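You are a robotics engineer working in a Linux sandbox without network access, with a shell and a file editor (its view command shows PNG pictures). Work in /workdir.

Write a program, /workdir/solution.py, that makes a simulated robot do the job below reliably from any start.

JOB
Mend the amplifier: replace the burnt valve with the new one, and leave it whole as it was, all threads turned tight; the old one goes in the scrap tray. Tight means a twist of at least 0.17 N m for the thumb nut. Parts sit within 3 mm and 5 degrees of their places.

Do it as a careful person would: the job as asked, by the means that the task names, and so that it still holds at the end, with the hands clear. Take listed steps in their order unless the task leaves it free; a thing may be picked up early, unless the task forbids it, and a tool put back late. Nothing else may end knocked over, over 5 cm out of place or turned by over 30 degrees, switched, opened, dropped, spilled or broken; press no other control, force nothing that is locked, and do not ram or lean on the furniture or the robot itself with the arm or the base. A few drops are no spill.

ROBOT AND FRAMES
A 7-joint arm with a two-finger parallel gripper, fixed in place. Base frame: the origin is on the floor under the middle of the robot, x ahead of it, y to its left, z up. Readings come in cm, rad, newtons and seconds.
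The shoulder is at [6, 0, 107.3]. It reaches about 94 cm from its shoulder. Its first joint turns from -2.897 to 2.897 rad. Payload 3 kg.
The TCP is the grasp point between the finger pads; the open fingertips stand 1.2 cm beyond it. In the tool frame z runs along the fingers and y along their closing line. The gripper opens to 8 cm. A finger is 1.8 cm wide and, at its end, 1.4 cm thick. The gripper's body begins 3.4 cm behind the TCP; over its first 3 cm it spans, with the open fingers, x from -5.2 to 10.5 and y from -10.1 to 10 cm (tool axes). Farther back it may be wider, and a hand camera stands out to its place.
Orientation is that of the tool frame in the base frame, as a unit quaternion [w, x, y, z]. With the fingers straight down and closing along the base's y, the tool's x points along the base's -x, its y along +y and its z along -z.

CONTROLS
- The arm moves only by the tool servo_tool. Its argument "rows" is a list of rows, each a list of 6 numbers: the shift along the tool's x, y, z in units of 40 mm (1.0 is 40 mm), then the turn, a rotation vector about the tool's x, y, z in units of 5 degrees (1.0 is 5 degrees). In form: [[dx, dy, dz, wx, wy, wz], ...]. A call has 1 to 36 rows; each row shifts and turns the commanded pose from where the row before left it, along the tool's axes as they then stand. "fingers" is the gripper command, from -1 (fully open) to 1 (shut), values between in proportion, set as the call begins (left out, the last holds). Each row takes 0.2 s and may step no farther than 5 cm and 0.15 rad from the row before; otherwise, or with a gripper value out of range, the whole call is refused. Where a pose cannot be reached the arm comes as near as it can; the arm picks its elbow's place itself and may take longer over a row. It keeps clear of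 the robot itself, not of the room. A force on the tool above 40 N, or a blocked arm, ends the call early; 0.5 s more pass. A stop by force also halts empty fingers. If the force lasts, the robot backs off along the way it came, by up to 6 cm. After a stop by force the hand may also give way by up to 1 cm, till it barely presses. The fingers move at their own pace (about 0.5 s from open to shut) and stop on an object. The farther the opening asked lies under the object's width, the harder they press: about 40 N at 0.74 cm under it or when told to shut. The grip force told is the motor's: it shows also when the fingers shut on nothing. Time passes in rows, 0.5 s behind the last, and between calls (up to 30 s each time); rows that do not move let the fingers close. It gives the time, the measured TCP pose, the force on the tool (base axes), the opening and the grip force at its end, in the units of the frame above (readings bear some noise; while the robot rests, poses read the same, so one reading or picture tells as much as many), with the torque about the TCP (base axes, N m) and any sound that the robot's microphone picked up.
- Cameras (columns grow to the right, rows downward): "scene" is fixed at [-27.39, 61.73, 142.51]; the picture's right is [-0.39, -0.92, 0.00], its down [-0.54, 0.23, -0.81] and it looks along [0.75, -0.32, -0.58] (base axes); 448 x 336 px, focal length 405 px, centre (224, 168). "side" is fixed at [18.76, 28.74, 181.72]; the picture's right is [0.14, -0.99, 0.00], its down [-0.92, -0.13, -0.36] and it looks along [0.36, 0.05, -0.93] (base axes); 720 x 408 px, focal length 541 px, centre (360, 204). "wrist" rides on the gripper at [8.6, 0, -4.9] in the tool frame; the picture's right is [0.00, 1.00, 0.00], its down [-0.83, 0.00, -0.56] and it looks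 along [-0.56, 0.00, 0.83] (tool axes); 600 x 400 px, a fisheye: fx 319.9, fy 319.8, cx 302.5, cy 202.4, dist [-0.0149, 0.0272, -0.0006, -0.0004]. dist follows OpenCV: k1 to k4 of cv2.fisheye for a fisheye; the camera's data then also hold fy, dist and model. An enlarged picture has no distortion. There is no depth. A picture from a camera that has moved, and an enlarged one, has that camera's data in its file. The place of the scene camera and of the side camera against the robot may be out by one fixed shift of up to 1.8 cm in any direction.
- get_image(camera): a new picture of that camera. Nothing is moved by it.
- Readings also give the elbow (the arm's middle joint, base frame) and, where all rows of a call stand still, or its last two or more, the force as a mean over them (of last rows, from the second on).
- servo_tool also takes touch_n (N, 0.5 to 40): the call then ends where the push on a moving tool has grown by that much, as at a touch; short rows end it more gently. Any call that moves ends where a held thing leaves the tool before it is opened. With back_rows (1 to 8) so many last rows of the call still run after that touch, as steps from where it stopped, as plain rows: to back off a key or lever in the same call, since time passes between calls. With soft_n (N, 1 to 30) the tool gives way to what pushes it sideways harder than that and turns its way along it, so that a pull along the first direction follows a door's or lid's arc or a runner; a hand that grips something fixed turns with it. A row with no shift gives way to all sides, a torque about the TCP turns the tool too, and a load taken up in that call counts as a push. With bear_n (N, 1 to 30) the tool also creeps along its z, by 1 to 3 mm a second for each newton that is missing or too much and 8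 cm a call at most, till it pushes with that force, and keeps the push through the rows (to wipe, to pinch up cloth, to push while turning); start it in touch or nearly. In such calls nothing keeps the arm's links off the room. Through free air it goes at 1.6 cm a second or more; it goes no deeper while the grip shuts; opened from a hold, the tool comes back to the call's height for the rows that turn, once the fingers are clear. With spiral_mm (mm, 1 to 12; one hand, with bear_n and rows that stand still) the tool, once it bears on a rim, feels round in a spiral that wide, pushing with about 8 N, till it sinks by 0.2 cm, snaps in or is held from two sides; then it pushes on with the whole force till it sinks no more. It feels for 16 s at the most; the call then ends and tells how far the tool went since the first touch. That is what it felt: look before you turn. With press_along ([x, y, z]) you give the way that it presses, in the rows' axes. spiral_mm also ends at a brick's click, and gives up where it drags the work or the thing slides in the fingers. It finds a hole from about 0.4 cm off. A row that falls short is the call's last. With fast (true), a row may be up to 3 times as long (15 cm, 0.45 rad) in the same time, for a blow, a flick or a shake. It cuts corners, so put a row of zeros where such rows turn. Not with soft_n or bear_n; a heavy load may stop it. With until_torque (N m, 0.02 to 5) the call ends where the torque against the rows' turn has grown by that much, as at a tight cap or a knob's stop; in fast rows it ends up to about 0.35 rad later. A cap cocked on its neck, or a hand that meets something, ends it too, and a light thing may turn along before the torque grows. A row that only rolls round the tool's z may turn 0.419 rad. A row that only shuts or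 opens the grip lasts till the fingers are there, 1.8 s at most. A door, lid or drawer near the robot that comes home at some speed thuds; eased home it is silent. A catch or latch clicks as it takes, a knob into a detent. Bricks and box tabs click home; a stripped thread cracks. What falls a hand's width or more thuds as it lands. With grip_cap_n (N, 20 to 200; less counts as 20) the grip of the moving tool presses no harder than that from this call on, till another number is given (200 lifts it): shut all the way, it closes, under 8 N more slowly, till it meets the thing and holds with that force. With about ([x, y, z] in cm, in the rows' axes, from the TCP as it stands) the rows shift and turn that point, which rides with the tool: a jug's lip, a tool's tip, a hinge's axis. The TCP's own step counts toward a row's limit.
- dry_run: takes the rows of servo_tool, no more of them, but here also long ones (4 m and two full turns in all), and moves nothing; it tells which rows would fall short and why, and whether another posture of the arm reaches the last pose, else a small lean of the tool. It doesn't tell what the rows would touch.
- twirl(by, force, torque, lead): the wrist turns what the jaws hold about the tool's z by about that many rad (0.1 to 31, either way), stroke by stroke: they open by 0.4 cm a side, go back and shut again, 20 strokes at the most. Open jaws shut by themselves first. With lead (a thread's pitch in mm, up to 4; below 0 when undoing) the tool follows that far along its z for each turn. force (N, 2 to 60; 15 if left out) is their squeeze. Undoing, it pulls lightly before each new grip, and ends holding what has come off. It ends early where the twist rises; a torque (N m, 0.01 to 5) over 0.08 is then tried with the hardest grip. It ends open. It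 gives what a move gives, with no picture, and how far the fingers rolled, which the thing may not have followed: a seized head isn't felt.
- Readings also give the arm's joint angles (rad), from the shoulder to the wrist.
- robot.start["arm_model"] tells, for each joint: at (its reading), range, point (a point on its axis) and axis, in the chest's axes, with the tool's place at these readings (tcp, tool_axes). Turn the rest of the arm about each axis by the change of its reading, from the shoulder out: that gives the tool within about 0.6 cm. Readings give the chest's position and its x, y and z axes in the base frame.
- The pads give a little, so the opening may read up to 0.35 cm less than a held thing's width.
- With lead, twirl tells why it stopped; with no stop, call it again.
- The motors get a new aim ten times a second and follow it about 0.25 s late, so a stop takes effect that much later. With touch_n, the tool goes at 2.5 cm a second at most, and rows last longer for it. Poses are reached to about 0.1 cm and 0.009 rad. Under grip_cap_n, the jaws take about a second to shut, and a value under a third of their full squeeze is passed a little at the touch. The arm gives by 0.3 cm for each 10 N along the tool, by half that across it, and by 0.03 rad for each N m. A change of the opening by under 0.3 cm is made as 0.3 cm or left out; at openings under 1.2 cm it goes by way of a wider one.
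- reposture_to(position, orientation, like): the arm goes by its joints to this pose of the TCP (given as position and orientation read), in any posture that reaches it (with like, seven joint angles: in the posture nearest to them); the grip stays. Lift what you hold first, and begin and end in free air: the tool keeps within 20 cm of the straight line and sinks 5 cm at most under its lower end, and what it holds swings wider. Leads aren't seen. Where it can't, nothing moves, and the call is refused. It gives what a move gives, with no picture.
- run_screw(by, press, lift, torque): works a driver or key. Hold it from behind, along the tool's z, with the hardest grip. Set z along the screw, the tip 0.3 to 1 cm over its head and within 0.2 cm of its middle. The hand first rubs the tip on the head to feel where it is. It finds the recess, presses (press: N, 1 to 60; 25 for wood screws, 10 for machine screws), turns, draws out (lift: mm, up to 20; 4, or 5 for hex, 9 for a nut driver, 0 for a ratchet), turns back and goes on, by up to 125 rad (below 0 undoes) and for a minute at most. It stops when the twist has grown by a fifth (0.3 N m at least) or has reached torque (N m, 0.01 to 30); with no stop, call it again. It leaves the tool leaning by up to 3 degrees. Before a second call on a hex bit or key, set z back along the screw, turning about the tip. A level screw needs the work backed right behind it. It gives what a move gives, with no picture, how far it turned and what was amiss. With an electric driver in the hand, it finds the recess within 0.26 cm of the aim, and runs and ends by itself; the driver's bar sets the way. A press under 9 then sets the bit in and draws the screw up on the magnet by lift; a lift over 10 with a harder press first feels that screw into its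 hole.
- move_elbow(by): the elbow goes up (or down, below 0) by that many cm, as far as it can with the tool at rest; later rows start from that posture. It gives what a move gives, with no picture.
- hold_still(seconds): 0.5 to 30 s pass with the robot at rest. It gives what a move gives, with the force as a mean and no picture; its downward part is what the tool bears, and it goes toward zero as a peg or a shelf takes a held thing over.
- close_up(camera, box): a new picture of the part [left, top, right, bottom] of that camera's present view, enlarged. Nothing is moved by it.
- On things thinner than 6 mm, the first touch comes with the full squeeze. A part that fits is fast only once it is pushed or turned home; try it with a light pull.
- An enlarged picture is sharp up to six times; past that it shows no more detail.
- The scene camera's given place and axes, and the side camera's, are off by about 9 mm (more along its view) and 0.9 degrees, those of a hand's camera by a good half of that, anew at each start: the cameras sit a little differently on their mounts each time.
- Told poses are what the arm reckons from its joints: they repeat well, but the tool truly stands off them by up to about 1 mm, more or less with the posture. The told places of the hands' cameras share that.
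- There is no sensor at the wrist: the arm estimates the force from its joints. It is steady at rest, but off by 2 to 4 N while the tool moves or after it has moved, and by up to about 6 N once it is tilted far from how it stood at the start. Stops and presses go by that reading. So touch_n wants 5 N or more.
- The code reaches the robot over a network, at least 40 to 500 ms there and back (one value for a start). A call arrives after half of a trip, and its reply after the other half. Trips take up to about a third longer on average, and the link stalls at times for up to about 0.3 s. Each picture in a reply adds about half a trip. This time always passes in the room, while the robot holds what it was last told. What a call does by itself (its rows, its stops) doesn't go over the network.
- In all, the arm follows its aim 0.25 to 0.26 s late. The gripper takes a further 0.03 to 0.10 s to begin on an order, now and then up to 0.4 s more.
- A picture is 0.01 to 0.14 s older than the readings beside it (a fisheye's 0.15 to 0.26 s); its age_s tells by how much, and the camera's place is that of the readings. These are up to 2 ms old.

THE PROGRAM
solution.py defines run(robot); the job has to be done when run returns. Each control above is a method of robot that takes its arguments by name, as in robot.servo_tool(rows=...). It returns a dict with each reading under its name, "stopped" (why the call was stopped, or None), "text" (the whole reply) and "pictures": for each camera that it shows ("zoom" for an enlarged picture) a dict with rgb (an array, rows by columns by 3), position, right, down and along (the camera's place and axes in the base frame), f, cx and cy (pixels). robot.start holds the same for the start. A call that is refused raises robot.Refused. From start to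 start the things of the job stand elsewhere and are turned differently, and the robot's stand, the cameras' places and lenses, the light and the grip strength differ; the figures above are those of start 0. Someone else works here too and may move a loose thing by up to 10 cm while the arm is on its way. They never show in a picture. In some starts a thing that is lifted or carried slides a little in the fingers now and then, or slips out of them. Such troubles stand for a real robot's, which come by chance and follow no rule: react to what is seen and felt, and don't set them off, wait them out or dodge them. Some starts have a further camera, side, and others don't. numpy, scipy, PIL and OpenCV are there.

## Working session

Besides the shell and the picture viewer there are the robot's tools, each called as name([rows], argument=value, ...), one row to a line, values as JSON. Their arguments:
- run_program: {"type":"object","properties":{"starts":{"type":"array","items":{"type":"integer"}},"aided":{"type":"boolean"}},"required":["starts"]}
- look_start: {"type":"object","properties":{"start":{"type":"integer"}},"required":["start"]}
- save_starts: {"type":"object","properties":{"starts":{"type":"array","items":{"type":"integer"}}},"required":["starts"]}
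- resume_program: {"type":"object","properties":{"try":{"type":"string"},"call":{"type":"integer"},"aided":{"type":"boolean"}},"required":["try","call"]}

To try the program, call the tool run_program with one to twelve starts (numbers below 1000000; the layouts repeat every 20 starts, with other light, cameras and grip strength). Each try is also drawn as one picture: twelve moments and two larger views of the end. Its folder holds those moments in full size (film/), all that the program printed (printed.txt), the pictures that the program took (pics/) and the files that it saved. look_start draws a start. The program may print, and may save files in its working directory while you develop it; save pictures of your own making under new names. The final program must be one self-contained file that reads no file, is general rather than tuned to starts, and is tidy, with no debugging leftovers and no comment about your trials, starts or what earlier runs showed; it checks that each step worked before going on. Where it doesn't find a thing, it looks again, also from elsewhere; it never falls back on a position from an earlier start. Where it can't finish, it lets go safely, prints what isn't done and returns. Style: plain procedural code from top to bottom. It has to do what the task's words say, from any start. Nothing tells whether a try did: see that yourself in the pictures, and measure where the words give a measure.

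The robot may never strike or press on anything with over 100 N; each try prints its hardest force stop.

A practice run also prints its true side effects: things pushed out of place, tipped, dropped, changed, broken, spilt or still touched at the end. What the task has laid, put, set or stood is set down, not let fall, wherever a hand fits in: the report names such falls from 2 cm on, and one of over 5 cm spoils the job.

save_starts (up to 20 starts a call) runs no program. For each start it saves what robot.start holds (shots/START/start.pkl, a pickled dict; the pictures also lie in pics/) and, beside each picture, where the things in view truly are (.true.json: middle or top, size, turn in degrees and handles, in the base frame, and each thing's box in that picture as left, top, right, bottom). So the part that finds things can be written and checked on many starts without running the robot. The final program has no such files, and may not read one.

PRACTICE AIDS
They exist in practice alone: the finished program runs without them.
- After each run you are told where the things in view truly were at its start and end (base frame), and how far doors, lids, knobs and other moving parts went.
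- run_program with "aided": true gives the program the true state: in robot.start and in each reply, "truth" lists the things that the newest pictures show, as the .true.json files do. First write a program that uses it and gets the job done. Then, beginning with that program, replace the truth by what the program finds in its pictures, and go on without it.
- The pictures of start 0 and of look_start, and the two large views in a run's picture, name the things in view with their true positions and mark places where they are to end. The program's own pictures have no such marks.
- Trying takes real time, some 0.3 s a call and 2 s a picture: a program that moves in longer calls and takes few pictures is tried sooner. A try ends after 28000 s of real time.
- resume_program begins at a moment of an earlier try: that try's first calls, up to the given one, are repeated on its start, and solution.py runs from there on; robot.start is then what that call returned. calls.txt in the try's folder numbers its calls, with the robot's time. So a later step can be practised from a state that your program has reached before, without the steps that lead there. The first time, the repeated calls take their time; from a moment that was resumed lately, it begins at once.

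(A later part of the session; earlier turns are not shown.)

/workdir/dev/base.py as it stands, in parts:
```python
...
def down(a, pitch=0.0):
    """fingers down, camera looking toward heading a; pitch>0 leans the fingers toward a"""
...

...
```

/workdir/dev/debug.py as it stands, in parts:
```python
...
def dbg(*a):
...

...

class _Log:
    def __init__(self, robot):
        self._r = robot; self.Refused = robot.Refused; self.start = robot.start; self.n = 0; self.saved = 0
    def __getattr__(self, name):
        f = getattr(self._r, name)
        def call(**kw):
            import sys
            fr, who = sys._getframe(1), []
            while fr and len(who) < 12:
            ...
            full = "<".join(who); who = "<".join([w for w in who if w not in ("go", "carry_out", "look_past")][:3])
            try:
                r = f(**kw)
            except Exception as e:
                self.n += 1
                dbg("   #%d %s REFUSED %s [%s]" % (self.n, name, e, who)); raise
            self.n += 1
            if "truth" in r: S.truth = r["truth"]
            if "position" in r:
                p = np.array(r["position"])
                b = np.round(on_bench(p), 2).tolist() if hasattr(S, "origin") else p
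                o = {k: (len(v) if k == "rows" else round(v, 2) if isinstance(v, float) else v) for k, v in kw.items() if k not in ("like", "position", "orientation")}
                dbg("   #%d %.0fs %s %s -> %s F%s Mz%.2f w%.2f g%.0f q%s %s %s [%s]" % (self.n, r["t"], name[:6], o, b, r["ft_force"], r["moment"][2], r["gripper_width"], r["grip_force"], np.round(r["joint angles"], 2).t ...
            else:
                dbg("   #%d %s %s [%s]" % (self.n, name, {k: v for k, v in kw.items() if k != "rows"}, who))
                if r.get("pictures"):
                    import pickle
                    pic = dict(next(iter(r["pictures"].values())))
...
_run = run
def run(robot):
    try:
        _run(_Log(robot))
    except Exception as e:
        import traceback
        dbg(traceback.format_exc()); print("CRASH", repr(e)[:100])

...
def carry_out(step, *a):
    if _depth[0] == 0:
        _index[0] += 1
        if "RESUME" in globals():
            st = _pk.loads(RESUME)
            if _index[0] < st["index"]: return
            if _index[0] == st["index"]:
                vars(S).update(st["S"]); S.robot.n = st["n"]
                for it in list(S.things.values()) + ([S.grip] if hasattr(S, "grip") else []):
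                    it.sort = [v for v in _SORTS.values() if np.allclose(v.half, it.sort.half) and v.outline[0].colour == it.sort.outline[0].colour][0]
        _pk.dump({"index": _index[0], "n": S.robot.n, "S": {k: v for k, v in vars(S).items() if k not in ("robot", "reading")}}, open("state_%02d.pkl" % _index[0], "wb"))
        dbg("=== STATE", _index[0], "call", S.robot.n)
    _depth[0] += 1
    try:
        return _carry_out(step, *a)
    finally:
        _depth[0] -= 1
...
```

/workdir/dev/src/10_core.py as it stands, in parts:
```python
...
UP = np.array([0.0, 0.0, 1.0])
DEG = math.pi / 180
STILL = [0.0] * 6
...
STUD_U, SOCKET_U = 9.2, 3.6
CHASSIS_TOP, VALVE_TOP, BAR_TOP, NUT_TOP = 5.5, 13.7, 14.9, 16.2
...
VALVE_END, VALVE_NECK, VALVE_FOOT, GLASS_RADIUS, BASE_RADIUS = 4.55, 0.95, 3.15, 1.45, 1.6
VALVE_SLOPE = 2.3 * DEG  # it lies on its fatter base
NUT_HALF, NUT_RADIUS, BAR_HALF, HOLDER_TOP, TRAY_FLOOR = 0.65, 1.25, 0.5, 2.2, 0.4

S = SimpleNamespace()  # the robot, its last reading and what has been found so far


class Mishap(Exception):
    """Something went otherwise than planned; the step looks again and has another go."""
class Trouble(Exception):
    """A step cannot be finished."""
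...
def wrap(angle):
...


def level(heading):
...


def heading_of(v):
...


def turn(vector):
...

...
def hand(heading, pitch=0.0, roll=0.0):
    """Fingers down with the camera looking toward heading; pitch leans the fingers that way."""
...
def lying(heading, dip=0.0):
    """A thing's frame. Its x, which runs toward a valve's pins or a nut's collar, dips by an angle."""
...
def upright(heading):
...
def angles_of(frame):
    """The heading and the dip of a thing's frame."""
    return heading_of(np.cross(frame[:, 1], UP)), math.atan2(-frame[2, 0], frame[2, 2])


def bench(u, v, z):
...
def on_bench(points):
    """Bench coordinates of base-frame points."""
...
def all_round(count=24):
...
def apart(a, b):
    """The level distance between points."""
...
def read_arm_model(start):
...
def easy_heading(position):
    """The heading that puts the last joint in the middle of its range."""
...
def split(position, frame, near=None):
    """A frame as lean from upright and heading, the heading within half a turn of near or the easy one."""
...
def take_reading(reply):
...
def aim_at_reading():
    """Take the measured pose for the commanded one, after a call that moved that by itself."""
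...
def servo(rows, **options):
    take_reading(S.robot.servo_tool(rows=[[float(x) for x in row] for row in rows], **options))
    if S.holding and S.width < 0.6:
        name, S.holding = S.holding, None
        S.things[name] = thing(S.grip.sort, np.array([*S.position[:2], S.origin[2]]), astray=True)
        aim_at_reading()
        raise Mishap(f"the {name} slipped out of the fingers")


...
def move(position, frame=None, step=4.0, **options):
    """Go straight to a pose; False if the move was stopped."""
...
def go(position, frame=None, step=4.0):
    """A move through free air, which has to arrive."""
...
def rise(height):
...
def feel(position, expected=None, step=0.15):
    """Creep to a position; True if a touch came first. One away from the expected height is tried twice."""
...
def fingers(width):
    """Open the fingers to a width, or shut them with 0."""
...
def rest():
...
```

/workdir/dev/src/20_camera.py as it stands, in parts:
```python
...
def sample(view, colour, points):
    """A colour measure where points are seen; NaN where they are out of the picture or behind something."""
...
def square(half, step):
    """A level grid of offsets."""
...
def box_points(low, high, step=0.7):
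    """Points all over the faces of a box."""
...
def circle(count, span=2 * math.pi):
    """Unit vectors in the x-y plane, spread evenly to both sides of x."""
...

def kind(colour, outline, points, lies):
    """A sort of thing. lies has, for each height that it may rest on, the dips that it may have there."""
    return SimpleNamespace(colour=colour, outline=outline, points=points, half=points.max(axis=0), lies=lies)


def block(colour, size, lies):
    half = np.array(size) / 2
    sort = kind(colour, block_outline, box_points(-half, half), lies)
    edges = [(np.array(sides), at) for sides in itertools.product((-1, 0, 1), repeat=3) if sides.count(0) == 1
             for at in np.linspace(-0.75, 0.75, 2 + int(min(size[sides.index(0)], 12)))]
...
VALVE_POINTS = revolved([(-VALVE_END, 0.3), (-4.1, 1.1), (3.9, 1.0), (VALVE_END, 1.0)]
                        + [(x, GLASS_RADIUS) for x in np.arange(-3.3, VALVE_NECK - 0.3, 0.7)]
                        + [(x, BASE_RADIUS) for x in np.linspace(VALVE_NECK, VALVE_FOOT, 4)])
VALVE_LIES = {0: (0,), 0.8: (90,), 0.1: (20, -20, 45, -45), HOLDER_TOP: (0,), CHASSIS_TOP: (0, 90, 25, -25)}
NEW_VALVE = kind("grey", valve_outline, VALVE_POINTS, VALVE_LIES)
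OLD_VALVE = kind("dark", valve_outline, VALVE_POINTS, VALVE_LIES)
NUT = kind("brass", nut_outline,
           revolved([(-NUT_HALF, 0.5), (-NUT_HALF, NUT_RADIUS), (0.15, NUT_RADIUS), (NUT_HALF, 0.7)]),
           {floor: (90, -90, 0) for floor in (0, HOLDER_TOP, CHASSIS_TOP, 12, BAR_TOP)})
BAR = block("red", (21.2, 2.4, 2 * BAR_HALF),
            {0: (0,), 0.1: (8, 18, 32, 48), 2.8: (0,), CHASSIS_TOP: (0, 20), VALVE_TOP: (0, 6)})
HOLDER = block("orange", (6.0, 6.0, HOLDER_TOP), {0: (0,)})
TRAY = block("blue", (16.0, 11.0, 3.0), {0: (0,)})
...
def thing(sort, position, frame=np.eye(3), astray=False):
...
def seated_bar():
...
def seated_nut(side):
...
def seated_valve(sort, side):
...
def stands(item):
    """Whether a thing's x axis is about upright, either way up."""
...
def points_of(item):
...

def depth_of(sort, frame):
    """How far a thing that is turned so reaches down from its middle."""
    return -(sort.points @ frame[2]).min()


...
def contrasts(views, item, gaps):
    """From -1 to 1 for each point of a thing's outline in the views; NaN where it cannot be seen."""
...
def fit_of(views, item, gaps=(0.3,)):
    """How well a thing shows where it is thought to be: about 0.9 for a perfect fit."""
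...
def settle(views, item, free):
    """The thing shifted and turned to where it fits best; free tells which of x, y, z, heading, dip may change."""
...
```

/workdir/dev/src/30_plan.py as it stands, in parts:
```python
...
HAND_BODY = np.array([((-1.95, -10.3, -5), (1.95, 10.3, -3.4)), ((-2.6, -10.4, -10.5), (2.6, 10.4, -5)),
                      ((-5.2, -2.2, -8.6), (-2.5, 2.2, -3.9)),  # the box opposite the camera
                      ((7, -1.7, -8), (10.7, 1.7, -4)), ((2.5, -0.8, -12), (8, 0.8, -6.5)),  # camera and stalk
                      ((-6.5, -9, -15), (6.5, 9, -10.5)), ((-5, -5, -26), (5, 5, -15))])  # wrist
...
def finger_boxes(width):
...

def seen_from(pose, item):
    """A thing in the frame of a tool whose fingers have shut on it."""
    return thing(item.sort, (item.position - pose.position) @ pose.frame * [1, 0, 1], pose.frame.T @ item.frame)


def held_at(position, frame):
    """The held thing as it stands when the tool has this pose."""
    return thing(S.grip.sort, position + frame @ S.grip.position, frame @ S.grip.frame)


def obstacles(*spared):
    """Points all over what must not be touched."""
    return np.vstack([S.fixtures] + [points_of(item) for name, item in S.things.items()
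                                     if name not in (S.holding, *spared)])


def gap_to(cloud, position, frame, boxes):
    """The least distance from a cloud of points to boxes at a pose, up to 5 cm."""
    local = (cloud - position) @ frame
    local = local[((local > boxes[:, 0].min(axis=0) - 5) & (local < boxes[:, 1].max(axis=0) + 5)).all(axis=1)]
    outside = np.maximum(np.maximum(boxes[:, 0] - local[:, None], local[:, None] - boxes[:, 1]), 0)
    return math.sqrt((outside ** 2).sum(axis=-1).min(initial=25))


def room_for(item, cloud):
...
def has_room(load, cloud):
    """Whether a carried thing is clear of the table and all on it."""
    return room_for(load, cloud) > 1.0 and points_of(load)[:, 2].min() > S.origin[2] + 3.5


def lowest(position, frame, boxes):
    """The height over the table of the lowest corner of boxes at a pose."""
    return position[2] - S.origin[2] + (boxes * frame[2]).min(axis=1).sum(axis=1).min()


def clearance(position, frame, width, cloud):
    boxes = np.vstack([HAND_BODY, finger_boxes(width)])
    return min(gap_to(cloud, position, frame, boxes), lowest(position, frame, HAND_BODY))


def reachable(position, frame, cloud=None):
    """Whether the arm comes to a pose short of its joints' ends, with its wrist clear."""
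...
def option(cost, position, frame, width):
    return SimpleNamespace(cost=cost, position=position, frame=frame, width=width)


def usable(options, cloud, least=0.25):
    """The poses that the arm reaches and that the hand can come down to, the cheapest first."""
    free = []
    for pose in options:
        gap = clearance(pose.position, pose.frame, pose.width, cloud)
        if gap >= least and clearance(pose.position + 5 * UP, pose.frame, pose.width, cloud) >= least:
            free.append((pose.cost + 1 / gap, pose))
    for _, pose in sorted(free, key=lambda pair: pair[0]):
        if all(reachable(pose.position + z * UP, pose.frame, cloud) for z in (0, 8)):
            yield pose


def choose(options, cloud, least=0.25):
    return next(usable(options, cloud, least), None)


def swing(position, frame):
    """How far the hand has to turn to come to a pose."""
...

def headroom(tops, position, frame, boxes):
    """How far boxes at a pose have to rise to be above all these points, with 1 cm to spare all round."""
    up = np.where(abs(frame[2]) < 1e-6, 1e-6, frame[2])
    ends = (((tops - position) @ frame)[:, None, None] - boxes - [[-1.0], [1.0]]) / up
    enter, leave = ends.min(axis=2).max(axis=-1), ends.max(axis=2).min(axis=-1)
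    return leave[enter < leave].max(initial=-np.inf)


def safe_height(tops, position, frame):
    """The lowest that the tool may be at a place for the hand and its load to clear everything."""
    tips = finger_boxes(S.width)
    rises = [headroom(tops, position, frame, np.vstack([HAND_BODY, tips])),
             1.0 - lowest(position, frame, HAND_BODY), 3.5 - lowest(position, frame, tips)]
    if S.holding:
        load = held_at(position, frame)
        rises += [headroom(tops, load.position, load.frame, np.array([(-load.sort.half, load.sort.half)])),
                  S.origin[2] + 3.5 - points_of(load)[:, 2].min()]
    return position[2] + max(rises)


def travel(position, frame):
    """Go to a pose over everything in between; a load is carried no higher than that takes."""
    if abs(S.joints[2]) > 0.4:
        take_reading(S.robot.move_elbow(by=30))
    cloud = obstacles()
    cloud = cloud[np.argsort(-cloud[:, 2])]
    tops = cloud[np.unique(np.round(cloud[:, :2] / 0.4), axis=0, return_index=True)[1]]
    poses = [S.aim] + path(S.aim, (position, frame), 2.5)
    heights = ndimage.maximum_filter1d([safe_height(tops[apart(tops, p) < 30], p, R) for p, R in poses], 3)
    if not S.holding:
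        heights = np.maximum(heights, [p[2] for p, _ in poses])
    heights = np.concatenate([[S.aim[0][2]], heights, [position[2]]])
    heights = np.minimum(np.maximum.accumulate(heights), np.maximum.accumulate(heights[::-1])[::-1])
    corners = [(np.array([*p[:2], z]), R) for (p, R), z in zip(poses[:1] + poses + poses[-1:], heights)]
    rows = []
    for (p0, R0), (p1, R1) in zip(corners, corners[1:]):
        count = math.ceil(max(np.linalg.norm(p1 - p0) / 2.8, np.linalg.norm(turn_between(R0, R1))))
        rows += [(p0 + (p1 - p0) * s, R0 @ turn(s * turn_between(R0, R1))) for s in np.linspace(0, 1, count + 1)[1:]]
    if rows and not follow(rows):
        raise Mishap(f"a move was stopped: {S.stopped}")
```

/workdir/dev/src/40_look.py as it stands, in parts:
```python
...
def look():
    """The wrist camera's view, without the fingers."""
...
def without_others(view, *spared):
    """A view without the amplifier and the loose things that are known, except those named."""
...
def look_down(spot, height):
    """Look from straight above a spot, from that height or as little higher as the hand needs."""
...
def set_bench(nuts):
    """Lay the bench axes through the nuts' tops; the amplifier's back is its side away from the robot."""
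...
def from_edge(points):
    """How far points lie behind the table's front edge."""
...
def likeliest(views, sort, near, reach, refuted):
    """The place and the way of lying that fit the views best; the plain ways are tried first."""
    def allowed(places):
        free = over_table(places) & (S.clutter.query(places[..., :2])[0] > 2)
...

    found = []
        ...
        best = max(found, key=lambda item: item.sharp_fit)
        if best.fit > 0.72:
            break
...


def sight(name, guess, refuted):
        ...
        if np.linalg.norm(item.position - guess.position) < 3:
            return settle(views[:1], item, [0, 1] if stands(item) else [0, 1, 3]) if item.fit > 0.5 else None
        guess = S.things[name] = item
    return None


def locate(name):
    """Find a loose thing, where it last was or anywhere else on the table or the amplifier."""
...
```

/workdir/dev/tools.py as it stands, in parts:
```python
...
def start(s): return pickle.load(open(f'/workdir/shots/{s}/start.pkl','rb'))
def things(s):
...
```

```bash
cd /workdir && python3 - <<'E'
p='dev/src/10_core.py'; s=open(p).read()
s=s.replace('''    return heading_of(np.cross(frame[:, 1], UP)), math.atan2(-frame[2, 0], frame[2, 2])''','''    return heading_of(frame[:, 0]), math.atan2(-frame[2, 0], math.hypot(*frame[:2, 0]))''')
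s=s.replace('''thing(S.grip.sort, np.array([*S.position[:2], S.origin[2]]), astray=True)''','''thing(S.grip.sort, np.array([*S.position[:2], S.origin[2]]), S.frame @ S.grip.frame, True)''')
open(p,'w').write(s)

p='dev/src/20_camera.py'; s=open(p).read()
s=s.replace('''def kind(colour, outline, points, lies):
    """A sort of thing. lies has, for each height that it may rest on, the dips that it may have there."""
    return SimpleNamespace(colour=colour, outline=outline, points=points, half=points.max(axis=0), lies=lies)


def block(colour, size, lies):
    half = np.array(size) / 2
    sort = kind(colour, block_outline, box_points(-half, half), lies)
''','''def kind(colour, outline, points, lies, places=(0,), least_fit=0.5):
    """A sort of thing. lies has, for each height that it may rest on, the dips that it may have there;
    places are where along it it may be taken."""
    return SimpleNamespace(colour=colour, outline=outline, points=points, half=points.max(axis=0),
                           lies=lies, places=places, least_fit=least_fit)


def block(colour, size, *more):
    half = np.array(size) / 2
    sort = kind(colour, block_outline, box_points(-half, half), *more)
''')
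s=s.replace('''NEW_VALVE = kind("grey", valve_outline, VALVE_POINTS, VALVE_LIES)
OLD_VALVE = kind("dark", valve_outline, VALVE_POINTS, VALVE_LIES)''','''NEW_VALVE = kind("grey", valve_outline, VALVE_POINTS, VALVE_LIES, (-0.3, -1.5, -2.6, 2.0))
OLD_VALVE = kind("dark", valve_outline, VALVE_POINTS, VALVE_LIES, (-0.3, -1.5, -2.6, 2.0), 0.68)''')
s=s.replace('''CHASSIS_TOP: (0, 20), VALVE_TOP: (0, 6)})''','''CHASSIS_TOP: (0, 20), VALVE_TOP: (0, 6)},
            (0, 3, -3, 6, -6, 9.5, -9.5))''')
s=s.replace('''def depth_of(sort, frame):''','''def underside(item):
    """The height over the table of a thing's lowest point."""
    return points_of(item)[:, 2].min() - S.origin[2]


def depth_of(sort, frame):''')
open(p,'w').write(s)

p='dev/src/40_look.py'; s=open(p).read()
s=s.replace("if best.fit > 0.72:","if best.fit > sort.least_fit + 0.22:")
s=s.replace('''            return settle(views[:1], item, [0, 1] if stands(item) else [0, 1, 3]) if item.fit > 0.5 else None
''','''            if item.fit < sort.least_fit:
                break
            return settle(views[:1], item, [0, 1] if stands(item) else [0, 1, 3])
''')
open(p,'w').write(s)

p='dev/src/30_plan.py'; s=open(p).read()
a=s.index('def seen_from('); b=s.index('def held_at(')
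s=s[:a]+'''def gripped(sort, position, lean):
    """A thing between the fingers, in the tool frame; its x axis is upright when the hand's pitch is lean."""
    item = thing(sort, position * [1, 0, 1], turn([0, lean - math.pi / 2, 0]))
    item.lean = lean
    return item


def seen_from(pose, item):
    """How a thing sits in a tool that has shut on it at a pose."""
    axis = item.frame[:, 0] @ pose.frame
    return gripped(item.sort, (item.position - pose.position) @ pose.frame, math.atan2(axis[0], axis[2]))


'''+s[b:]
s=s.replace('''def obstacles(*spared):''','''def obstacles(*spared):''')
s=s.replace('''def gap_to(''','''def around(name, item):
    """What is in the way at a thing; what it rests on counts as a little lower."""
    cloud = obstacles(name)
    cloud[cloud[:, 2] < S.origin[2] + underside(item) + 0.3, 2] -= 0.15
    return cloud


def gap_to(''')
s=s.replace("points_of(load)[:, 2].min() > S.origin[2] + 3.5","underside(load) > 3.5")
s=s.replace('''                  S.origin[2] + 3.5 - points_of(load)[:, 2].min()]''','''                  3.5 - underside(load)]''')
s=s.replace('''def lowest(position, frame, boxes):
    """The height over the table of the lowest corner of boxes at a pose."""
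    return position[2] - S.origin[2] + (boxes * frame[2]).min(axis=1).sum(axis=1).min()
''','''def hang(frame, boxes):
    """How far boxes that are turned so reach down."""
    return -(boxes * frame[2]).min(axis=1).sum(axis=1).min()


def lowest(position, frame, boxes):
    """The height over the table of the lowest corner of boxes at a pose."""
    return position[2] - S.origin[2] - hang(frame, boxes)


def headroom(cloud, position, frame, boxes, margin):
    """How far boxes at a pose have to rise to be above all the points of a cloud, with a margin all round."""
    up = np.where(abs(frame[2]) < 1e-6, 1e-6, frame[2])
    local = (cloud[apart(cloud, position) < 30] - position) @ frame
    ends = (local[:, None, None] - boxes - [[-margin], [margin]]) / up
    enter, leave = ends.min(axis=2).max(axis=-1), ends.max(axis=2).min(axis=-1)
    return leave[enter < leave].max(initial=-np.inf)


def hand_boxes(width):
    return np.vstack([HAND_BODY, finger_boxes(width)])
''')
s=s.replace('''    boxes = np.vstack([HAND_BODY, finger_boxes(width)])
    return min(gap_to(cloud, position, frame, boxes), lowest''','''    return min(gap_to(cloud, position, frame, hand_boxes(width)), lowest''')
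s=s.replace("frame=frame, width=width)","frame=frame, width=width, across=None)")
a=s.index('def usable('); b=s.index('def choose(')
s=s[:a]+'''def usable(options, cloud, least=0.25):
    """The poses that the arm reaches and that the hand can come down to, the cheapest first."""
    gaps = [(clearance(pose.position, pose.frame, pose.width, cloud), pose) for pose in options]
    for _, pose in sorted(((pose.cost + 1 / gap, pose) for gap, pose in gaps if gap >= least), key=lambda pair: pair[0]):
        if (headroom(cloud, pose.position, pose.frame, hand_boxes(pose.width), least / 2) <= 0
                and all(reachable(pose.position + z * UP, pose.frame, cloud) for z in (0, 8))):
            yield pose


'''+s[b:]
a=s.index('def headroom(tops'); b=s.index('def travel(')
s=s[:a]+'''def safe_height(cloud, position, frame):
    """The lowest that the tool may be at a place for the hand and its load to clear everything."""
    rises = [headroom(cloud, position, frame, hand_boxes(S.width), 1.0),
             1.0 - lowest(position, frame, HAND_BODY), 3.5 - lowest(position, frame, finger_boxes(S.width))]
    if S.holding:
        load = held_at(position, frame)
        rises += [headroom(cloud, load.position, load.frame, np.array([(-load.sort.half, load.sort.half)]), 1.0),
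                  3.5 - underside(load)]
    return position[2] + max(rises)


'''+s[b:]
s=s.replace("[safe_height(tops[apart(tops, p) < 30], p, R) for p, R in poses]","[safe_height(tops, *pose) for pose in poses]")
open(p,'w').write(s)
E
cat > dev/src/50_handle.py <<'E'


# ---------------------------------------------------------------- taking and putting

LOW_PITCHES = (-48, 27)  # the most that the hand can lean, in degrees, with its fingertips at the table


def must_choose(options, *spared):
    pose = choose(options, obstacles(*spared))
    if pose is None:
        raise Mishap("the hand has no room")
    return pose


def still_there(name):
    """Check from where the hand hovers, if it can be seen from there, that a loose thing has not been moved."""
    values = contrasts([without_others(look(), name)], S.things[name], [0.35])
    dbg("still there", name, round(np.isfinite(values).mean(), 2), round(np.nansum(values) / (1 + np.isfinite(values).sum()), 2))
    if np.isfinite(values).mean() > 0.4 and np.nanmean(values) < 0.22:
        S.things[name].astray = True
        raise Mishap(f"the {name} is no longer where it was")


def reach_for(pose, name=None):
    """Bring the open fingers down round a thing; a named one is looked at once more on the way."""
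    fingers(pose.width)
    travel(pose.position + 4.5 * UP, pose.frame)
    if name:
        still_there(name)
    if feel(pose.position, step=0.3):
        raise Mishap("the fingers met something on their way down")


def grip(name):
    """Shut the fingers on a thing, which has to prove as wide as it should be."""
    item = S.things[name]
    fingers(0)
    if not -0.55 < S.width - 2 * item.sort.half[1] < 0.2:
        raise Mishap(f"the {name} is not between the fingers")
    S.holding, S.grip = name, seen_from(S, item)


def release(width):
    S.things[S.holding] = held_at(S.position, S.frame)
    fingers(width)


def pick_up(name, pose):
    """Take a thing and lift it. Gripped one way and then across, a round one comes to the fingers' middle."""
    reach_for(pose, name)
    grip(name)
    if pose.across is not None:
        centre = S.position.copy()
        release(pose.width - 1)
        go(centre, pose.across)
        grip(name)
        S.grip.position[0] = 0.0
    rise(3)


def ease():
    """Take the push off the tool after it has borne on something."""
    for _ in range(4):
        rest()
        if S.force[2] < 4:
            break
        servo([[*(0.01 * S.force[2] * S.frame[2]), 0, 0, 0]])
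    aim_at_reading()


def set_down(pose):
    """Lower the held thing to a pose, or till it is borne, and let go of it."""
    if not feel(pose.position + 1.2 * UP, step=0.35):
        feel(pose.position - 1.0 * UP, pose.position[2])
    if S.position[2] > pose.position[2] + 4:
        raise Mishap(f"the {S.holding} did not come to rest where it should")
    release(pose.width)
    rise(4)


# ---------------------------------------------------------------- grips

def grasps(item, headings, pitches, rolls=(0,), places=(0,)):
    """Grips across a thing that lies, with the fingertips above its underside. The first of each list is
    the best; headings count from the thing's own, so at 0 the camera looks toward a valve's pins."""
    heading, dip = angles_of(item.frame)
    base = lying(heading, 0 if item.sort is NUT else dip)
    depth, options = depth_of(item.sort, base.T @ item.frame), []
    extras = (0, 0.45) if depth > 1.5 else (0,)
    for heading, pitch, roll, along, extra, spare in itertools.product(headings, pitches, rolls, places, extras, (2, 1)):
        spin, width = turn([roll * DEG, 0, 0]), 2 * item.sort.half[1] + spare
        frame = spin @ hand(heading, pitch * DEG)
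        raised = max(0.15, hang(frame, finger_boxes(width)) + 0.2 - depth) + extra
        if raised < 2.2 - depth or item.sort is NUT:
            position, frame = item.position + base @ spin @ [along, 0, raised], base @ frame
            cost = 0.04 * abs(pitch - pitches[0]) + 0.05 * abs(roll) + 0.4 * abs(along - places[0]) + extra
            options.append(option(cost - 0.5 * spare + 0.1 * swing(position, frame), position, frame, width))
    return options


def headings_for(item):
    return all_round() if stands(item) else (0, math.pi)


def any_grasp(name, item):
    """A grip that is good enough to take a lying thing elsewhere."""
    rolls = (0,) if item.sort is NUT else (0, 12, -12)
    options = grasps(item, headings_for(item), (0, -15, 15, -30, 25, -45, -60), rolls, item.sort.places)
    return choose(options, around(name, item), 0.3)


def turning_grasp(name, item):
    """A leaning grip after which the wrist can bring a nut a quarter turn nearer to standing on its collar."""
    if item.sort is not NUT:
        return None
    tilt = math.pi / 2 - angles_of(item.frame)[1]
    return choose([pose for pose in grasps(item, headings_for(item), LOW_PITCHES)
                   if abs(laying(seen_from(pose, item))[1]) < tilt - 1], around(name, item))


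def cross_turn(pose, cloud):
    """The hand's frame a quarter turn on, if it has room to go there; else None."""
    off = split(pose.position, pose.frame)[1] - easy_heading(pose.position)
    for way in (-1, 1) if off > 0 else (1, -1):
        frames = [turn(way * angle * DEG * UP) @ pose.frame for angle in (22, 45, 68, 90)]
        if all(clearance(pose.position, frame, pose.width - 1, cloud) > 0.3 for frame in frames):
            return frames[-1] if reachable(pose.position, frames[-1], cloud) else None
    return None


def top_grasp(name, item, height):
    """A grip from straight above on a round thing that stands, with a second one across if there is room."""
    position, cloud = item.position + height * UP, obstacles(name)
    poses = usable([option(0.3 * swing(position, hand(heading)), position, hand(heading), 2 * item.sort.half[1] + 2.2)
                    for heading in all_round()], cloud)
    first = None
    for pose in poses:
        pose.across, first = cross_turn(pose, cloud), first or pose
        if pose.across is not None:
            return pose
    return first


# ---------------------------------------------------------------- making room

def laying(held):
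    """The hand's pitch for laying down a thing that is held so, and the tilt from upright that it will rest at."""
    choices = []
    for tilt in np.array((0, 90, -90, 180) if held.sort is NUT else (90, -90)) * DEG:
        wish = wrap(held.lean + tilt)
        pitch = np.clip(wish, *np.array(LOW_PITCHES) * DEG)
        choices.append((max(abs(wish - pitch), 20 * DEG), pitch, tilt))
    return min(choices, key=lambda choice: choice[0])[1:]


def park(suits):
    """Put the held thing down on a free part of the table, if possible one that suits it."""
    name, sort, cloud = S.holding, S.grip.sort, obstacles()
    pitch, tilt = laying(S.grip)
    low = cKDTree(cloud[cloud[:, 2] < S.origin[2] + 6, :2])
    spots = np.array([bench(u, v, 0) for u in range(-40, 40, 2) for v in range(-21, 12)])
    options = []
    for heading in all_round(12):
        frame = hand(heading, pitch)
        load, resting = held_at(0 * UP, frame), lying(heading, math.pi / 2 - tilt)
        height = max(-points_of(load)[:, 2].min(), hang(frame, finger_boxes(S.width)) + 0.2)
        feet = spots[:, None] + box_points(-sort.half, sort.half, 3.0) @ resting.T
        room = np.minimum(low.query(feet[..., :2])[0], 0.8 * from_edge(feet)).min(axis=1)
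        costs = 20 / room.clip(0.1, 8) + 0.08 * apart(spots, S.position)
        if name != "new valve" and "new valve" not in S.fitted:
            costs += 0.3 * np.maximum(0, 14 - apart(feet, S.things["holder"].position).min(axis=1))
        costs[room < 2.0] = np.inf
        for _ in range(25):
            best = costs.argmin()
            if np.isfinite(costs[best]):
                position = spots[best] - load.position * [1, 1, 0] + height * UP
                options.append(option(costs[best] + 0.3 * swing(position, frame), position, frame, S.width + 1.5))
                options[-1].laid = thing(sort, spots[best] + depth_of(sort, resting) * UP, resting)
            costs[apart(spots, spots[best]) < 2.5] = np.inf
    pose = (next((pose for pose in itertools.islice(usable(options, cloud), 80) if suits(pose.laid)), None)
            or must_choose(options))
    dbg("park", name, on_bench(pose.position).round(1), round(pitch / DEG), round(tilt / DEG))
    travel(pose.position + 5 * UP, pose.frame)
    set_down(pose)
    S.things[name].frame = pose.laid.frame


def stroke_for(name, shift):
    """Where shut fingertips start on a thing to move it part of a shift, and how far they go.
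    Under them a valve slides along its length, but rolls across it, half as far as they do."""
    item = S.things[name]
    cloud, base = around(name, item), lying(angles_of(item.frame)[0])
    stroke = shift * [1, 2 if item.sort.outline is valve_outline else 1, 0]
    share = 1 / max(1, abs(stroke[0]) / 5, abs(stroke[1]) / 3.6)
    local, options = item.sort.points @ item.frame.T @ base, []
    for heading, pitch, along in itertools.product(all_round(), (0, 10, 20, 30), item.sort.places):
        frame = hand(heading, pitch * DEG)
        top = [along, 0 if pitch else share * (shift - stroke)[1] / 2, local[abs(local[:, 0] - along) < 0.7, 2].max()]
        position = item.position + base @ top - frame @ [0.8 if pitch else 0, 0, 1.2]
        if clearance(position + share * base @ stroke - 0.3 * UP, frame, 0, cloud) > 0.3:
            cost = 0.2 * pitch + 0.3 * abs(along) + 0.1 * swing(position, frame)
            options.append(option(cost + 0.5 * abs(frame[:, 0] @ base[:, 1]), position, frame, 0))
    pose = choose(options, cloud)
    return pose and (pose, share * base @ stroke)


def way_out(name):
    """The start and the stroke of the least straight shift after which a hemmed-in thing can be gripped."""
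    item, cloud = S.things[name], obstacles(name)
    floor, base = S.origin[2] + underside(item), lying(angles_of(item.frame)[0])
    walls, ground = cloud[cloud[:, 2] > floor + 0.4], cKDTree(cloud[abs(cloud[:, 2] - floor) < 0.5, :2])
    room, shifts = min(room_for(item, walls), 0.6), []
    for way in circle(16) @ turn(math.pi / 16 * UP):
        for length in range(1, 15):
            moved = thing(item.sort, item.position + length * base @ way, item.frame)
            falls = underside(item) > 1.5 and ground.query(moved.position[:2])[0] > 0.5
            if falls or room_for(moved, walls) < room - 0.05 or from_edge(points_of(moved)).min() < 1.0:
                break
            shifts.append((length * math.hypot(way[0], 1.5 * way[1]), length * way, moved))
    for _, shift, moved in sorted(shifts, key=lambda entry: entry[0]):
        pitches = (0,) if underside(item) < 1.5 else (0, -30, -60)
        if choose(grasps(moved, headings_for(moved), pitches, [0], item.sort.places), around(name, moved), 0.34):
            found = stroke_for(name, shift)
            if found:
                dbg("nudge", name, shift.round(1), (found[1] @ S.axes).round(1), (found[0].frame[:, 2] @ S.axes).round(2))
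                return found
    raise Mishap(f"the {name} cannot be got at")


def nudge(name):
    """Work a thing toward free room under a light press of the fingertips."""
    pose, stroke = way_out(name)
    travel(pose.position + 4.5 * UP, pose.frame)
    still_there(name)
    fingers(0)
    go(pose.position + 1.0 * UP, step=1.0)
    if feel(pose.position - 0.5 * UP, pose.position[2], step=0.08):
        move(S.aim[0] + stroke, step=0.15, loaded=True, bear_n=5, press_along=[float(x) for x in -S.frame[2]])
        aim_at_reading()
    go(S.aim[0] + 0.6 * UP, step=0.1)
    rise(3)
    fingers(8)


def take_anyhow(name):
    """Pick up a lying thing with whatever grip there is room for, or else shift it toward more room."""
    pose = turning_grasp(name, S.things[name]) or any_grasp(name, S.things[name])
    if pose is None:
        nudge(name)
    else:
        pick_up(name, pose)


def lay_ready(name, grasp_for):
    """Get a thing, held or loose, to rest so that grasp_for has a grip for it, and return that grip."""
    for _ in range(14):
        if S.holding:
            park(lambda item: grasp_for(name, item) or turning_grasp(name, item))
        pose = grasp_for(name, locate(name))
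        if pose is not None:
            return pose
        take_anyhow(name)
    raise Mishap(f"the {name} cannot be brought to a free place")
E
cat > dev/src/60_fasten.py <<'E'


# ---------------------------------------------------------------- the nuts

def stud(side, z):
    return bench(side * STUD_U, 0, z)


def nut_name(side):
    return "left nut" if side < 0 else "right nut"


def nut_grasp(name, nut):
    """The centring grip for a nut that stands on its collar on the table."""
    pose = top_grasp(name, nut, NUT_HALF + 0.15) if nut.frame[2, 0] < -0.97 and underside(nut) < 0.25 else None
    return pose if pose and pose.across is not None else None


def twirl(**options):
    take_reading(S.robot.twirl(**options))
    aim_at_reading()


def feel_studs():
    """Grip each nut two ways: the hand gives toward the stud, which tells where that stands."""
    tops = []
    for side in (-1, 1):
        top = stud(side, NUT_TOP)
        fingers(4.5)
        for angle in (-45, 45, -45):
            frame = hand(easy_heading(top) + angle * DEG)
            if apart(S.position, top) > 1:
                reach_for(option(0, top + 0.15 * UP, frame, 4.5))
            else:
                go(top + 0.15 * UP, frame)
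            grip(nut_name(side))
            rest()
            top = top + S.frame[:, 1] * ((S.position - top) @ S.frame[:, 1]) * [1, 1, 0]
            dbg("stud", side, on_bench(top).round(3))
            fingers(4.5)
        tops.append(top)
        rise(3)
    set_bench(np.array(tops))


def take_nut_off(side):
    name = nut_name(side)
    if name in S.fitted:
        top = stud(side, NUT_TOP + 0.15)
        frame = hand(easy_heading(top))
        reach_for(option(0, top, frame, 4.0))
        for calls in range(1, 8):
            twirl(by=-31, force=20, lead=-1.0)
            if "come off" in S.stopped:
                break
            go(top + min(0.2 * calls, 0.4) * UP, frame)
        else:
            raise Mishap(f"the {name} does not come off")
        grip(name)
        S.grip.position[2] = NUT_HALF + 0.15
        S.fitted.remove(name)
        rise(2)
    return lay_ready(name, nut_grasp)


def lower_onto(seat, frame, complaint):
    """Lower the held thing over a stud or two, feeling round for them if it comes to rest too high."""
    travel(seat + 3 * UP, frame)
    feel(seat - 0.3 * UP, seat[2])
    if S.position[2] > seat[2] + 0.3:
        servo([STILL] * 4, bear_n=10, spiral_mm=4)
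        ease()
        if S.position[2] > seat[2] + 0.45:
            raise Mishap(complaint)


def put_nut_on(side):
    """Set a nut on its stud and run it down till it bears on the bar."""
    name = nut_name(side)
    pick_up(name, take_nut_off(side))
    frame = hand(easy_heading(stud(side, 0)))
    lower_onto(stud(side, BAR_TOP + 0.6 + NUT_HALF) - frame @ S.grip.position, frame,
               f"the {name} does not go on its stud")
    release(3.4)
    S.fitted.add(name)
    S.things[name] = seated_nut(side)
    for height in (0.45, 0.25, 0.15, 0.15, 0.15):
        twirl(by=25, force=40, lead=1.0, torque=0.25)
        if "rose" in S.stopped:
            break
        go(stud(side, NUT_TOP + height), frame)
    else:
        raise Mishap(f"the {name} does not take its thread")
    fingers(4.0)
    rise(3)


def twists(top, headings, free=0.0):
    """Turn the hand step by step; the twist after each step, less what the wrist reads when it is free."""
    found = []
    for heading in headings:
        move(top, hand(heading), loaded=True)
        found.append(S.reading["moment"][2] - free)
        if S.holding and found[-1] > FIRM_TWIST:
            break
    return np.array(found)


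def tighten(side):
    """Turn a nut with the hardest grip till the twist is firm or the pads keep riding over its knurl."""
    name, top = nut_name(side), stud(side, NUT_TOP + 0.12)
    headings = easy_heading(top) + np.arange(50, -50, -5) * DEG
    reach_for(option(0, top, hand(headings[0]), 4.0))
    free = twists(top, headings[1:13]).mean()
    for _ in range(12):
        go(top, hand(headings[0]))
        grip(name)
        last = twists(top, headings[1:], free)[-12:]
        dbg("twist", side, round(free, 2), (100 * last).round().astype(int))
        fingers(4.0)
        if last[-1] > FIRM_TWIST or (last.mean() > 0.1 and (last > TIGHT_TWIST + 0.04).sum() > 1):
            rise(3)
            return
    raise Mishap(f"the {name} does not get tight")


# ---------------------------------------------------------------- the bar

def bar_grasp(name, bar):
    """The grip from above on the middle of the bar, if that lies flat on the table."""
    if bar.position[2] > S.origin[2] + BAR_HALF + 0.25:
        return None
    return choose(grasps(bar, (0, math.pi), [0]), obstacles(name), 0.4)


def take_bar_off():
    if "bar" in S.fitted:
        S.things["bar"] = seated_bar()
        reach_for(must_choose(grasps(seated_bar(), (0, math.pi), [0]), "bar", "left valve", "right valve"))
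        grip("bar")
        S.fitted.remove("bar")
        go(S.aim[0] + 3.5 * UP, step=0.5)
    return lay_ready("bar", bar_grasp)


def put_bar_on():
    """Put the bar back over its studs, the same way round as it was."""
    pick_up("bar", take_bar_off())
    middle = seated_bar().position
    frames = sorted((hand(S.back + way * math.pi / 2) for way in (1, -1)),
                    key=lambda frame: -(frame @ S.grip.frame[:, 0]) @ S.axes[:, 0])
    frame = frames[0] if reachable(middle + UP, frames[0]) else frames[1]
    lower_onto(middle - frame @ S.grip.position, frame, "the bar does not go on its studs")
    release(4.5)
    S.fitted.add("bar")
    S.things["bar"] = seated_bar()
    rise(4)
E
cat > dev/src/70_valves.py <<'E'


# ---------------------------------------------------------------- the old valve

def check_grip():
    """Look at the held valve; if it has swung round between the pads, note that and start afresh."""
    view, held = look(), S.grip
    fits = {}
    for angle in np.arange(-70, 71, 2) * DEG:
        S.grip = gripped(held.sort, turn([0, angle, 0]) @ held.position, held.lean + angle)
        fits[angle] = (fit_of([view], held_at(S.position, S.frame), (0.3, 0.12)), S.grip)
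    angle = max(fits, key=lambda angle: fits[angle][0])
    swung = abs(angle) > 17 * DEG and fits[angle][0] > fits[0][0] + 0.2
    dbg("grip check", round(angle / DEG), round(fits[angle][0], 2), round(fits[0][0], 2))
    S.grip = fits[angle][1] if swung else held
    if swung:
        raise Mishap(f"the {S.holding} has swung round in the fingers")


def find_burnt_valve():
    """The burnt valve is the one with the darker glass."""
    view = look_down(bench(0, 0, VALVE_TOP), 18)
    shades = {side: np.nanmedian(sample(view, "dark", bench(side * SOCKET_U, 0, VALVE_TOP - 0.4) + square(0.7, 0.1)))
              for side in (-1, 1)}
    dbg("shades", shades)
    if not abs(shades[1] - shades[-1]) > 0.3:
        raise Mishap("the burnt valve cannot be told from the good one")
    S.side = max(shades, key=shades.get)
    del S.things["left valve" if S.side < 0 else "right valve"]
    S.things["old valve"] = seated_valve(OLD_VALVE, S.side)
    S.fitted.add("old valve")


def pull_old_valve():
    """Grip it where it stands, from the front and leaning, so that the wrist can lay it down afterwards."""
    name = "old valve"
    options = [option(0.1 * (45 - pitch) + 0.5 * height, S.things[name].position + height * UP,
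                      hand(S.back + aside * DEG, pitch * DEG), 4.2)
               for pitch in (45, 40, 35, 30, 25) for aside in range(-60, 61, 10) for height in (2.35, 2.85, 3.25)]
    reach_for(must_choose(options, name))
    grip(name)
    S.fitted.discard(name)
    go(S.aim[0] + 3 * UP, step=0.3)


def tray_layings(tray):
    """Poses that lay the held valve in the tray, level or with its pins a little down."""
    options, cloud = [], obstacles()
    for heading, dip, along in itertools.product(all_round(), (2, 10, 16, 22, 28, 36, 44), (-3, -1.5, 0, 1.5, 3)):
        frame = hand(heading, S.grip.lean - math.copysign(90 - dip, S.grip.lean) * DEG)
        height = TRAY_FLOOR - TRAY.half[2] + depth_of(OLD_VALVE, frame @ S.grip.frame)
        position = tray.position + along * tray.frame[:, 0] + height * UP - frame @ S.grip.position
        room = room_for(held_at(position, frame), cloud)
        if room > 0.8:
            options.append(option(0.1 * dip + 1.5 / room, position, frame, 4.2))
    return options


def in_tray(item):
    tray = S.things["tray"]
    inside = (abs((points_of(item) - tray.position) @ tray.frame) < TRAY.half + 0.2)[:, :2].all()
    return inside and underside(item) < TRAY_FLOOR + 0.6


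def scrap_old_valve():
    name = "old valve"
    tray = locate("tray")
    for _ in range(12):
        if S.holding:
            pose = must_choose(tray_layings(tray))
            travel(pose.position + 5 * UP, pose.frame)
            check_grip()
            still_there("tray")
            set_down(pose)
        elif name in S.fitted or stands(locate(name)):
            pull_old_valve()
        elif in_tray(S.things[name]):
            return
        else:
            take_anyhow(name)
    raise Mishap("the old valve does not stay in the tray")


# ---------------------------------------------------------------- the new valve

def in_holder():
    """The new valve as it stands in the holder."""
    return thing(NEW_VALVE, S.things["holder"].position + (HOLDER_TOP / 2 + VALVE_FOOT) * UP, upright(S.back))


def standing_poses(held):
    """The poses in which the hand can stand a valve that is held so in the holder, the best first."""
    options = []
    for heading in all_round(36):
        frame = hand(heading, held.lean)
        position = in_holder().position - frame @ held.position
        options.append(option(0.3 * swing(position, frame), position, frame, 5.0))
    return usable(options, obstacles("new valve"))


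def lifting_leans():
    """The heading and the pitches at which a lying valve can be gripped to end upright in the holder."""
    valve = thing(NEW_VALVE, bench(0, 0, BASE_RADIUS))
    for heading, pitches in ((math.pi, (-45, -48, -41)), (0, (25, 20))):
        helds = [seen_from(grasps(valve, [heading], [pitch], [0], [-2.0])[0], valve) for pitch in pitches]
        pitches = [pitch for pitch, held in zip(pitches, helds) if list(itertools.islice(standing_poses(held), 2, 3))]
        if pitches:
            return [heading], pitches
    raise Mishap("the hand has no room at the holder")


def put_in_holder():
    """Stand the held new valve in the holder, trying round about if its pins miss the hole."""
    pose = next(standing_poses(S.grip), None)
    if pose is None:
        raise Mishap("the hand has no room at the holder")
    travel(pose.position + 4 * UP, pose.frame)
    check_grip()
    still_there("holder")
    ahead = heading_of(np.cross(pose.frame[:, 1], UP))
    for offset in [0 * UP] + [r * level(ahead + a * DEG) for r in (0.25, 0.5) for a in (0, 180, 60, 240, 120, 300)]:
        go(pose.position + offset + 2.2 * UP, step=1.0)
        if not feel(pose.position + offset - 0.8 * UP, pose.position[2]):
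            raise Mishap("the new valve has missed the holder")
        if S.position[2] < pose.position[2] + 0.8:
            release(pose.width)
            rise(5)
            return
        rise(0.7)
    raise Mishap("the new valve does not go into the holder")


def stand_new_valve():
    """Stand the new valve up in the holder, unless it stands; where there is no room for that, shift it first."""
    name = "new valve"
    if not S.holding and S.things[name].frame[2, 0] < -0.97 and locate(name).frame[2, 0] < -0.97:
        return
    locate("holder")
    if S.holding and abs(S.grip.lean) < 25 * DEG:
        put_in_holder()
    else:
        headings, pitches = lifting_leans()
        pose = lay_ready(name, lambda name, valve: None if valve.position[2] > S.origin[2] + 1.9 else choose(
            grasps(valve, headings, pitches, [0], (-2.0, -2.6)), obstacles(name), 0.4))
        S.things[name].frame = lying(angles_of(S.things[name].frame)[0], -VALVE_SLOPE)
        pick_up(name, pose)
        put_in_holder()
    if locate(name).frame[2, 0] > -0.97:
        raise Mishap("the new valve does not stand")


def plug_new_valve():
    name = "new valve"
    carry_out(stand_new_valve)
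    pose = top_grasp(name, S.things[name], 2.65)
    if pose is None:
        raise Mishap("the hand has no room at the new valve")
    pick_up(name, pose)
    frame = hand(S.back + S.side * math.pi / 2 + 25 * DEG)
    seat = seated_valve(NEW_VALVE, S.side).position - frame @ S.grip.position
    travel(seat + 3 * UP, frame)
    check_grip()
    feel(seat - 0.2 * UP, seat[2] + 1.05)
    if S.position[2] > seat[2] + 2:
        raise Mishap("the new valve does not come down on its socket")
    low = max(seat[2], S.position[2] - 1.3) + 0.6
    for _ in range(7):
        if S.position[2] < low:
            break
        servo([[0, 0, 0, 0, 0, 0.15]] * 12, bear_n=5, until_torque=0.15)
    else:
        ease()
        raise Mishap("the new valve's pins do not find their holes")
    S.heard = ""
    for _ in range(3):
        servo([STILL] * 10, bear_n=28)
        if "snap" in S.heard:
            break
    ease()
    if "snap" not in S.heard:
        raise Mishap("the new valve does not snap home")
    release(4.6)
    S.fitted.add(name)
    S.things[name] = seated_valve(NEW_VALVE, S.side)
    rise(5)
E
cat > dev/src/80_job.py <<'E'


# ---------------------------------------------------------------- the job

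def check_whole():
    """Look the amplifier over: bar and nuts have to show where they belong."""
    view = look_down(bench(0, 0, NUT_TOP), 20)
    fits = {name: fit_of([view], S.things[name], [0.4]) for name in ("bar", "left nut", "right nut")}
    dbg("whole", fits)
    for name, fit in fits.items():
        if fit < 0.35:
            raise Mishap(f"the {name} does not show in its place")


def carry_out(step, *arguments):
    """Do a step, and after a mishap get clear and do it again."""
    for _ in range(6):
        dbg("=== step", step.__name__, arguments)
        try:
            return step(*arguments)
        except Mishap as mishap:
            print(f"{mishap}; trying again")
            dbg("!!! mishap", mishap)
            reason = mishap
            get_clear()
    raise Trouble(reason)


def get_clear():
    try:
        if not S.holding:
            fingers(max(S.width, 4.5))
        move(S.aim[0] + 3 * UP, step=1.0)
    except Mishap as mishap:
        print(mishap)


def run(robot):
    S.robot, S.holding, S.heard = robot, None, ""
    S.wood, S.camera_error = (0.25, -0.45), np.zeros(6)
    S.fitted = {"left nut", "right nut", "bar"}
    take_reading(robot.start)
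    aim_at_reading()
    read_arm_model(robot.start)
    S.camera = (np.array(robot.start["pictures"]["wrist"]["position"]) - S.position) @ S.frame
    try:
        for step, *arguments in ([find_amplifier], [calibrate], [survey], [stand_new_valve], [feel_studs], [take_nut_off, -1], [take_nut_off, 1],
                                 [take_bar_off], [find_burnt_valve], [scrap_old_valve], [plug_new_valve], [put_bar_on],
                                 [put_nut_on, -1], [put_nut_on, 1], [tighten, -1], [tighten, 1], [check_whole]):
            carry_out(step, *arguments)
    except (Trouble, robot.Refused) as trouble:
        print("not done:", step.__name__, trouble)
E
python3 - <<'E'
p='/workdir/dev/src/10_core.py'; s=open(p).read()
s=s.replace('''
S = SimpleNamespace()''','''TIGHT_TWIST, FIRM_TWIST = 0.17, 0.42  # N m: what the nuts need, and what the wrist's noise never reaches

S = SimpleNamespace()''')
open(p,'w').write(s)
p='/workdir/dev/debug.py'; s=open(p).read()
s=s.replace('''class _Log:''','''_KEYS = {'bar': 'retainer bar', 'old valve': 'burnt valve', 'new valve': 'valve', 'holder': 'valve holder', 'tray': 'scrap tray'}
def truth(name):
    c = [t for t in getattr(S, "truth", []) if t["name"] == _KEYS.get(name, "thumb nut")]
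    others = [it.position for n, it in S.things.items() if n != name and not it.astray and n[-3:] == name[-3:] and n != "old valve" and name != "old valve"]
    c = [t for t in c if all(np.linalg.norm(np.array(t.get("centre", t.get("top"))) - p) > 1.2 for p in others)]
    if not c: return "T?"
    t = min(c, key=lambda t: np.linalg.norm(np.array(t.get("centre", t.get("top"))) - S.things[name].position))
    return "T%s %d t%d" % (on_bench(np.array(t.get("centre", t.get("top")))).round(1), (t["yaw"] - S.back / DEG + 270) % 360 - 180, t.get("tilt", 0))

class _Log:''')
s=s.replace("v.outline[0].colour == it.sort.outline[0].colour","v.colour == it.sort.colour")
s=s.replace('''"position" in r:
                p = np''','''"position" in r:
                p = np''')
s=s.replace('''    try:
        _run(_Log(robot))''','''    import time
    try:
        _run(_Log(robot))
        dbg("cpu", round(time.process_time()))''')
open(p,'w').write(s)
E
dev/build.sh dev; python3 -m pyflakes solution.py 2>/dev/null | head
```

```text
(no output)
```

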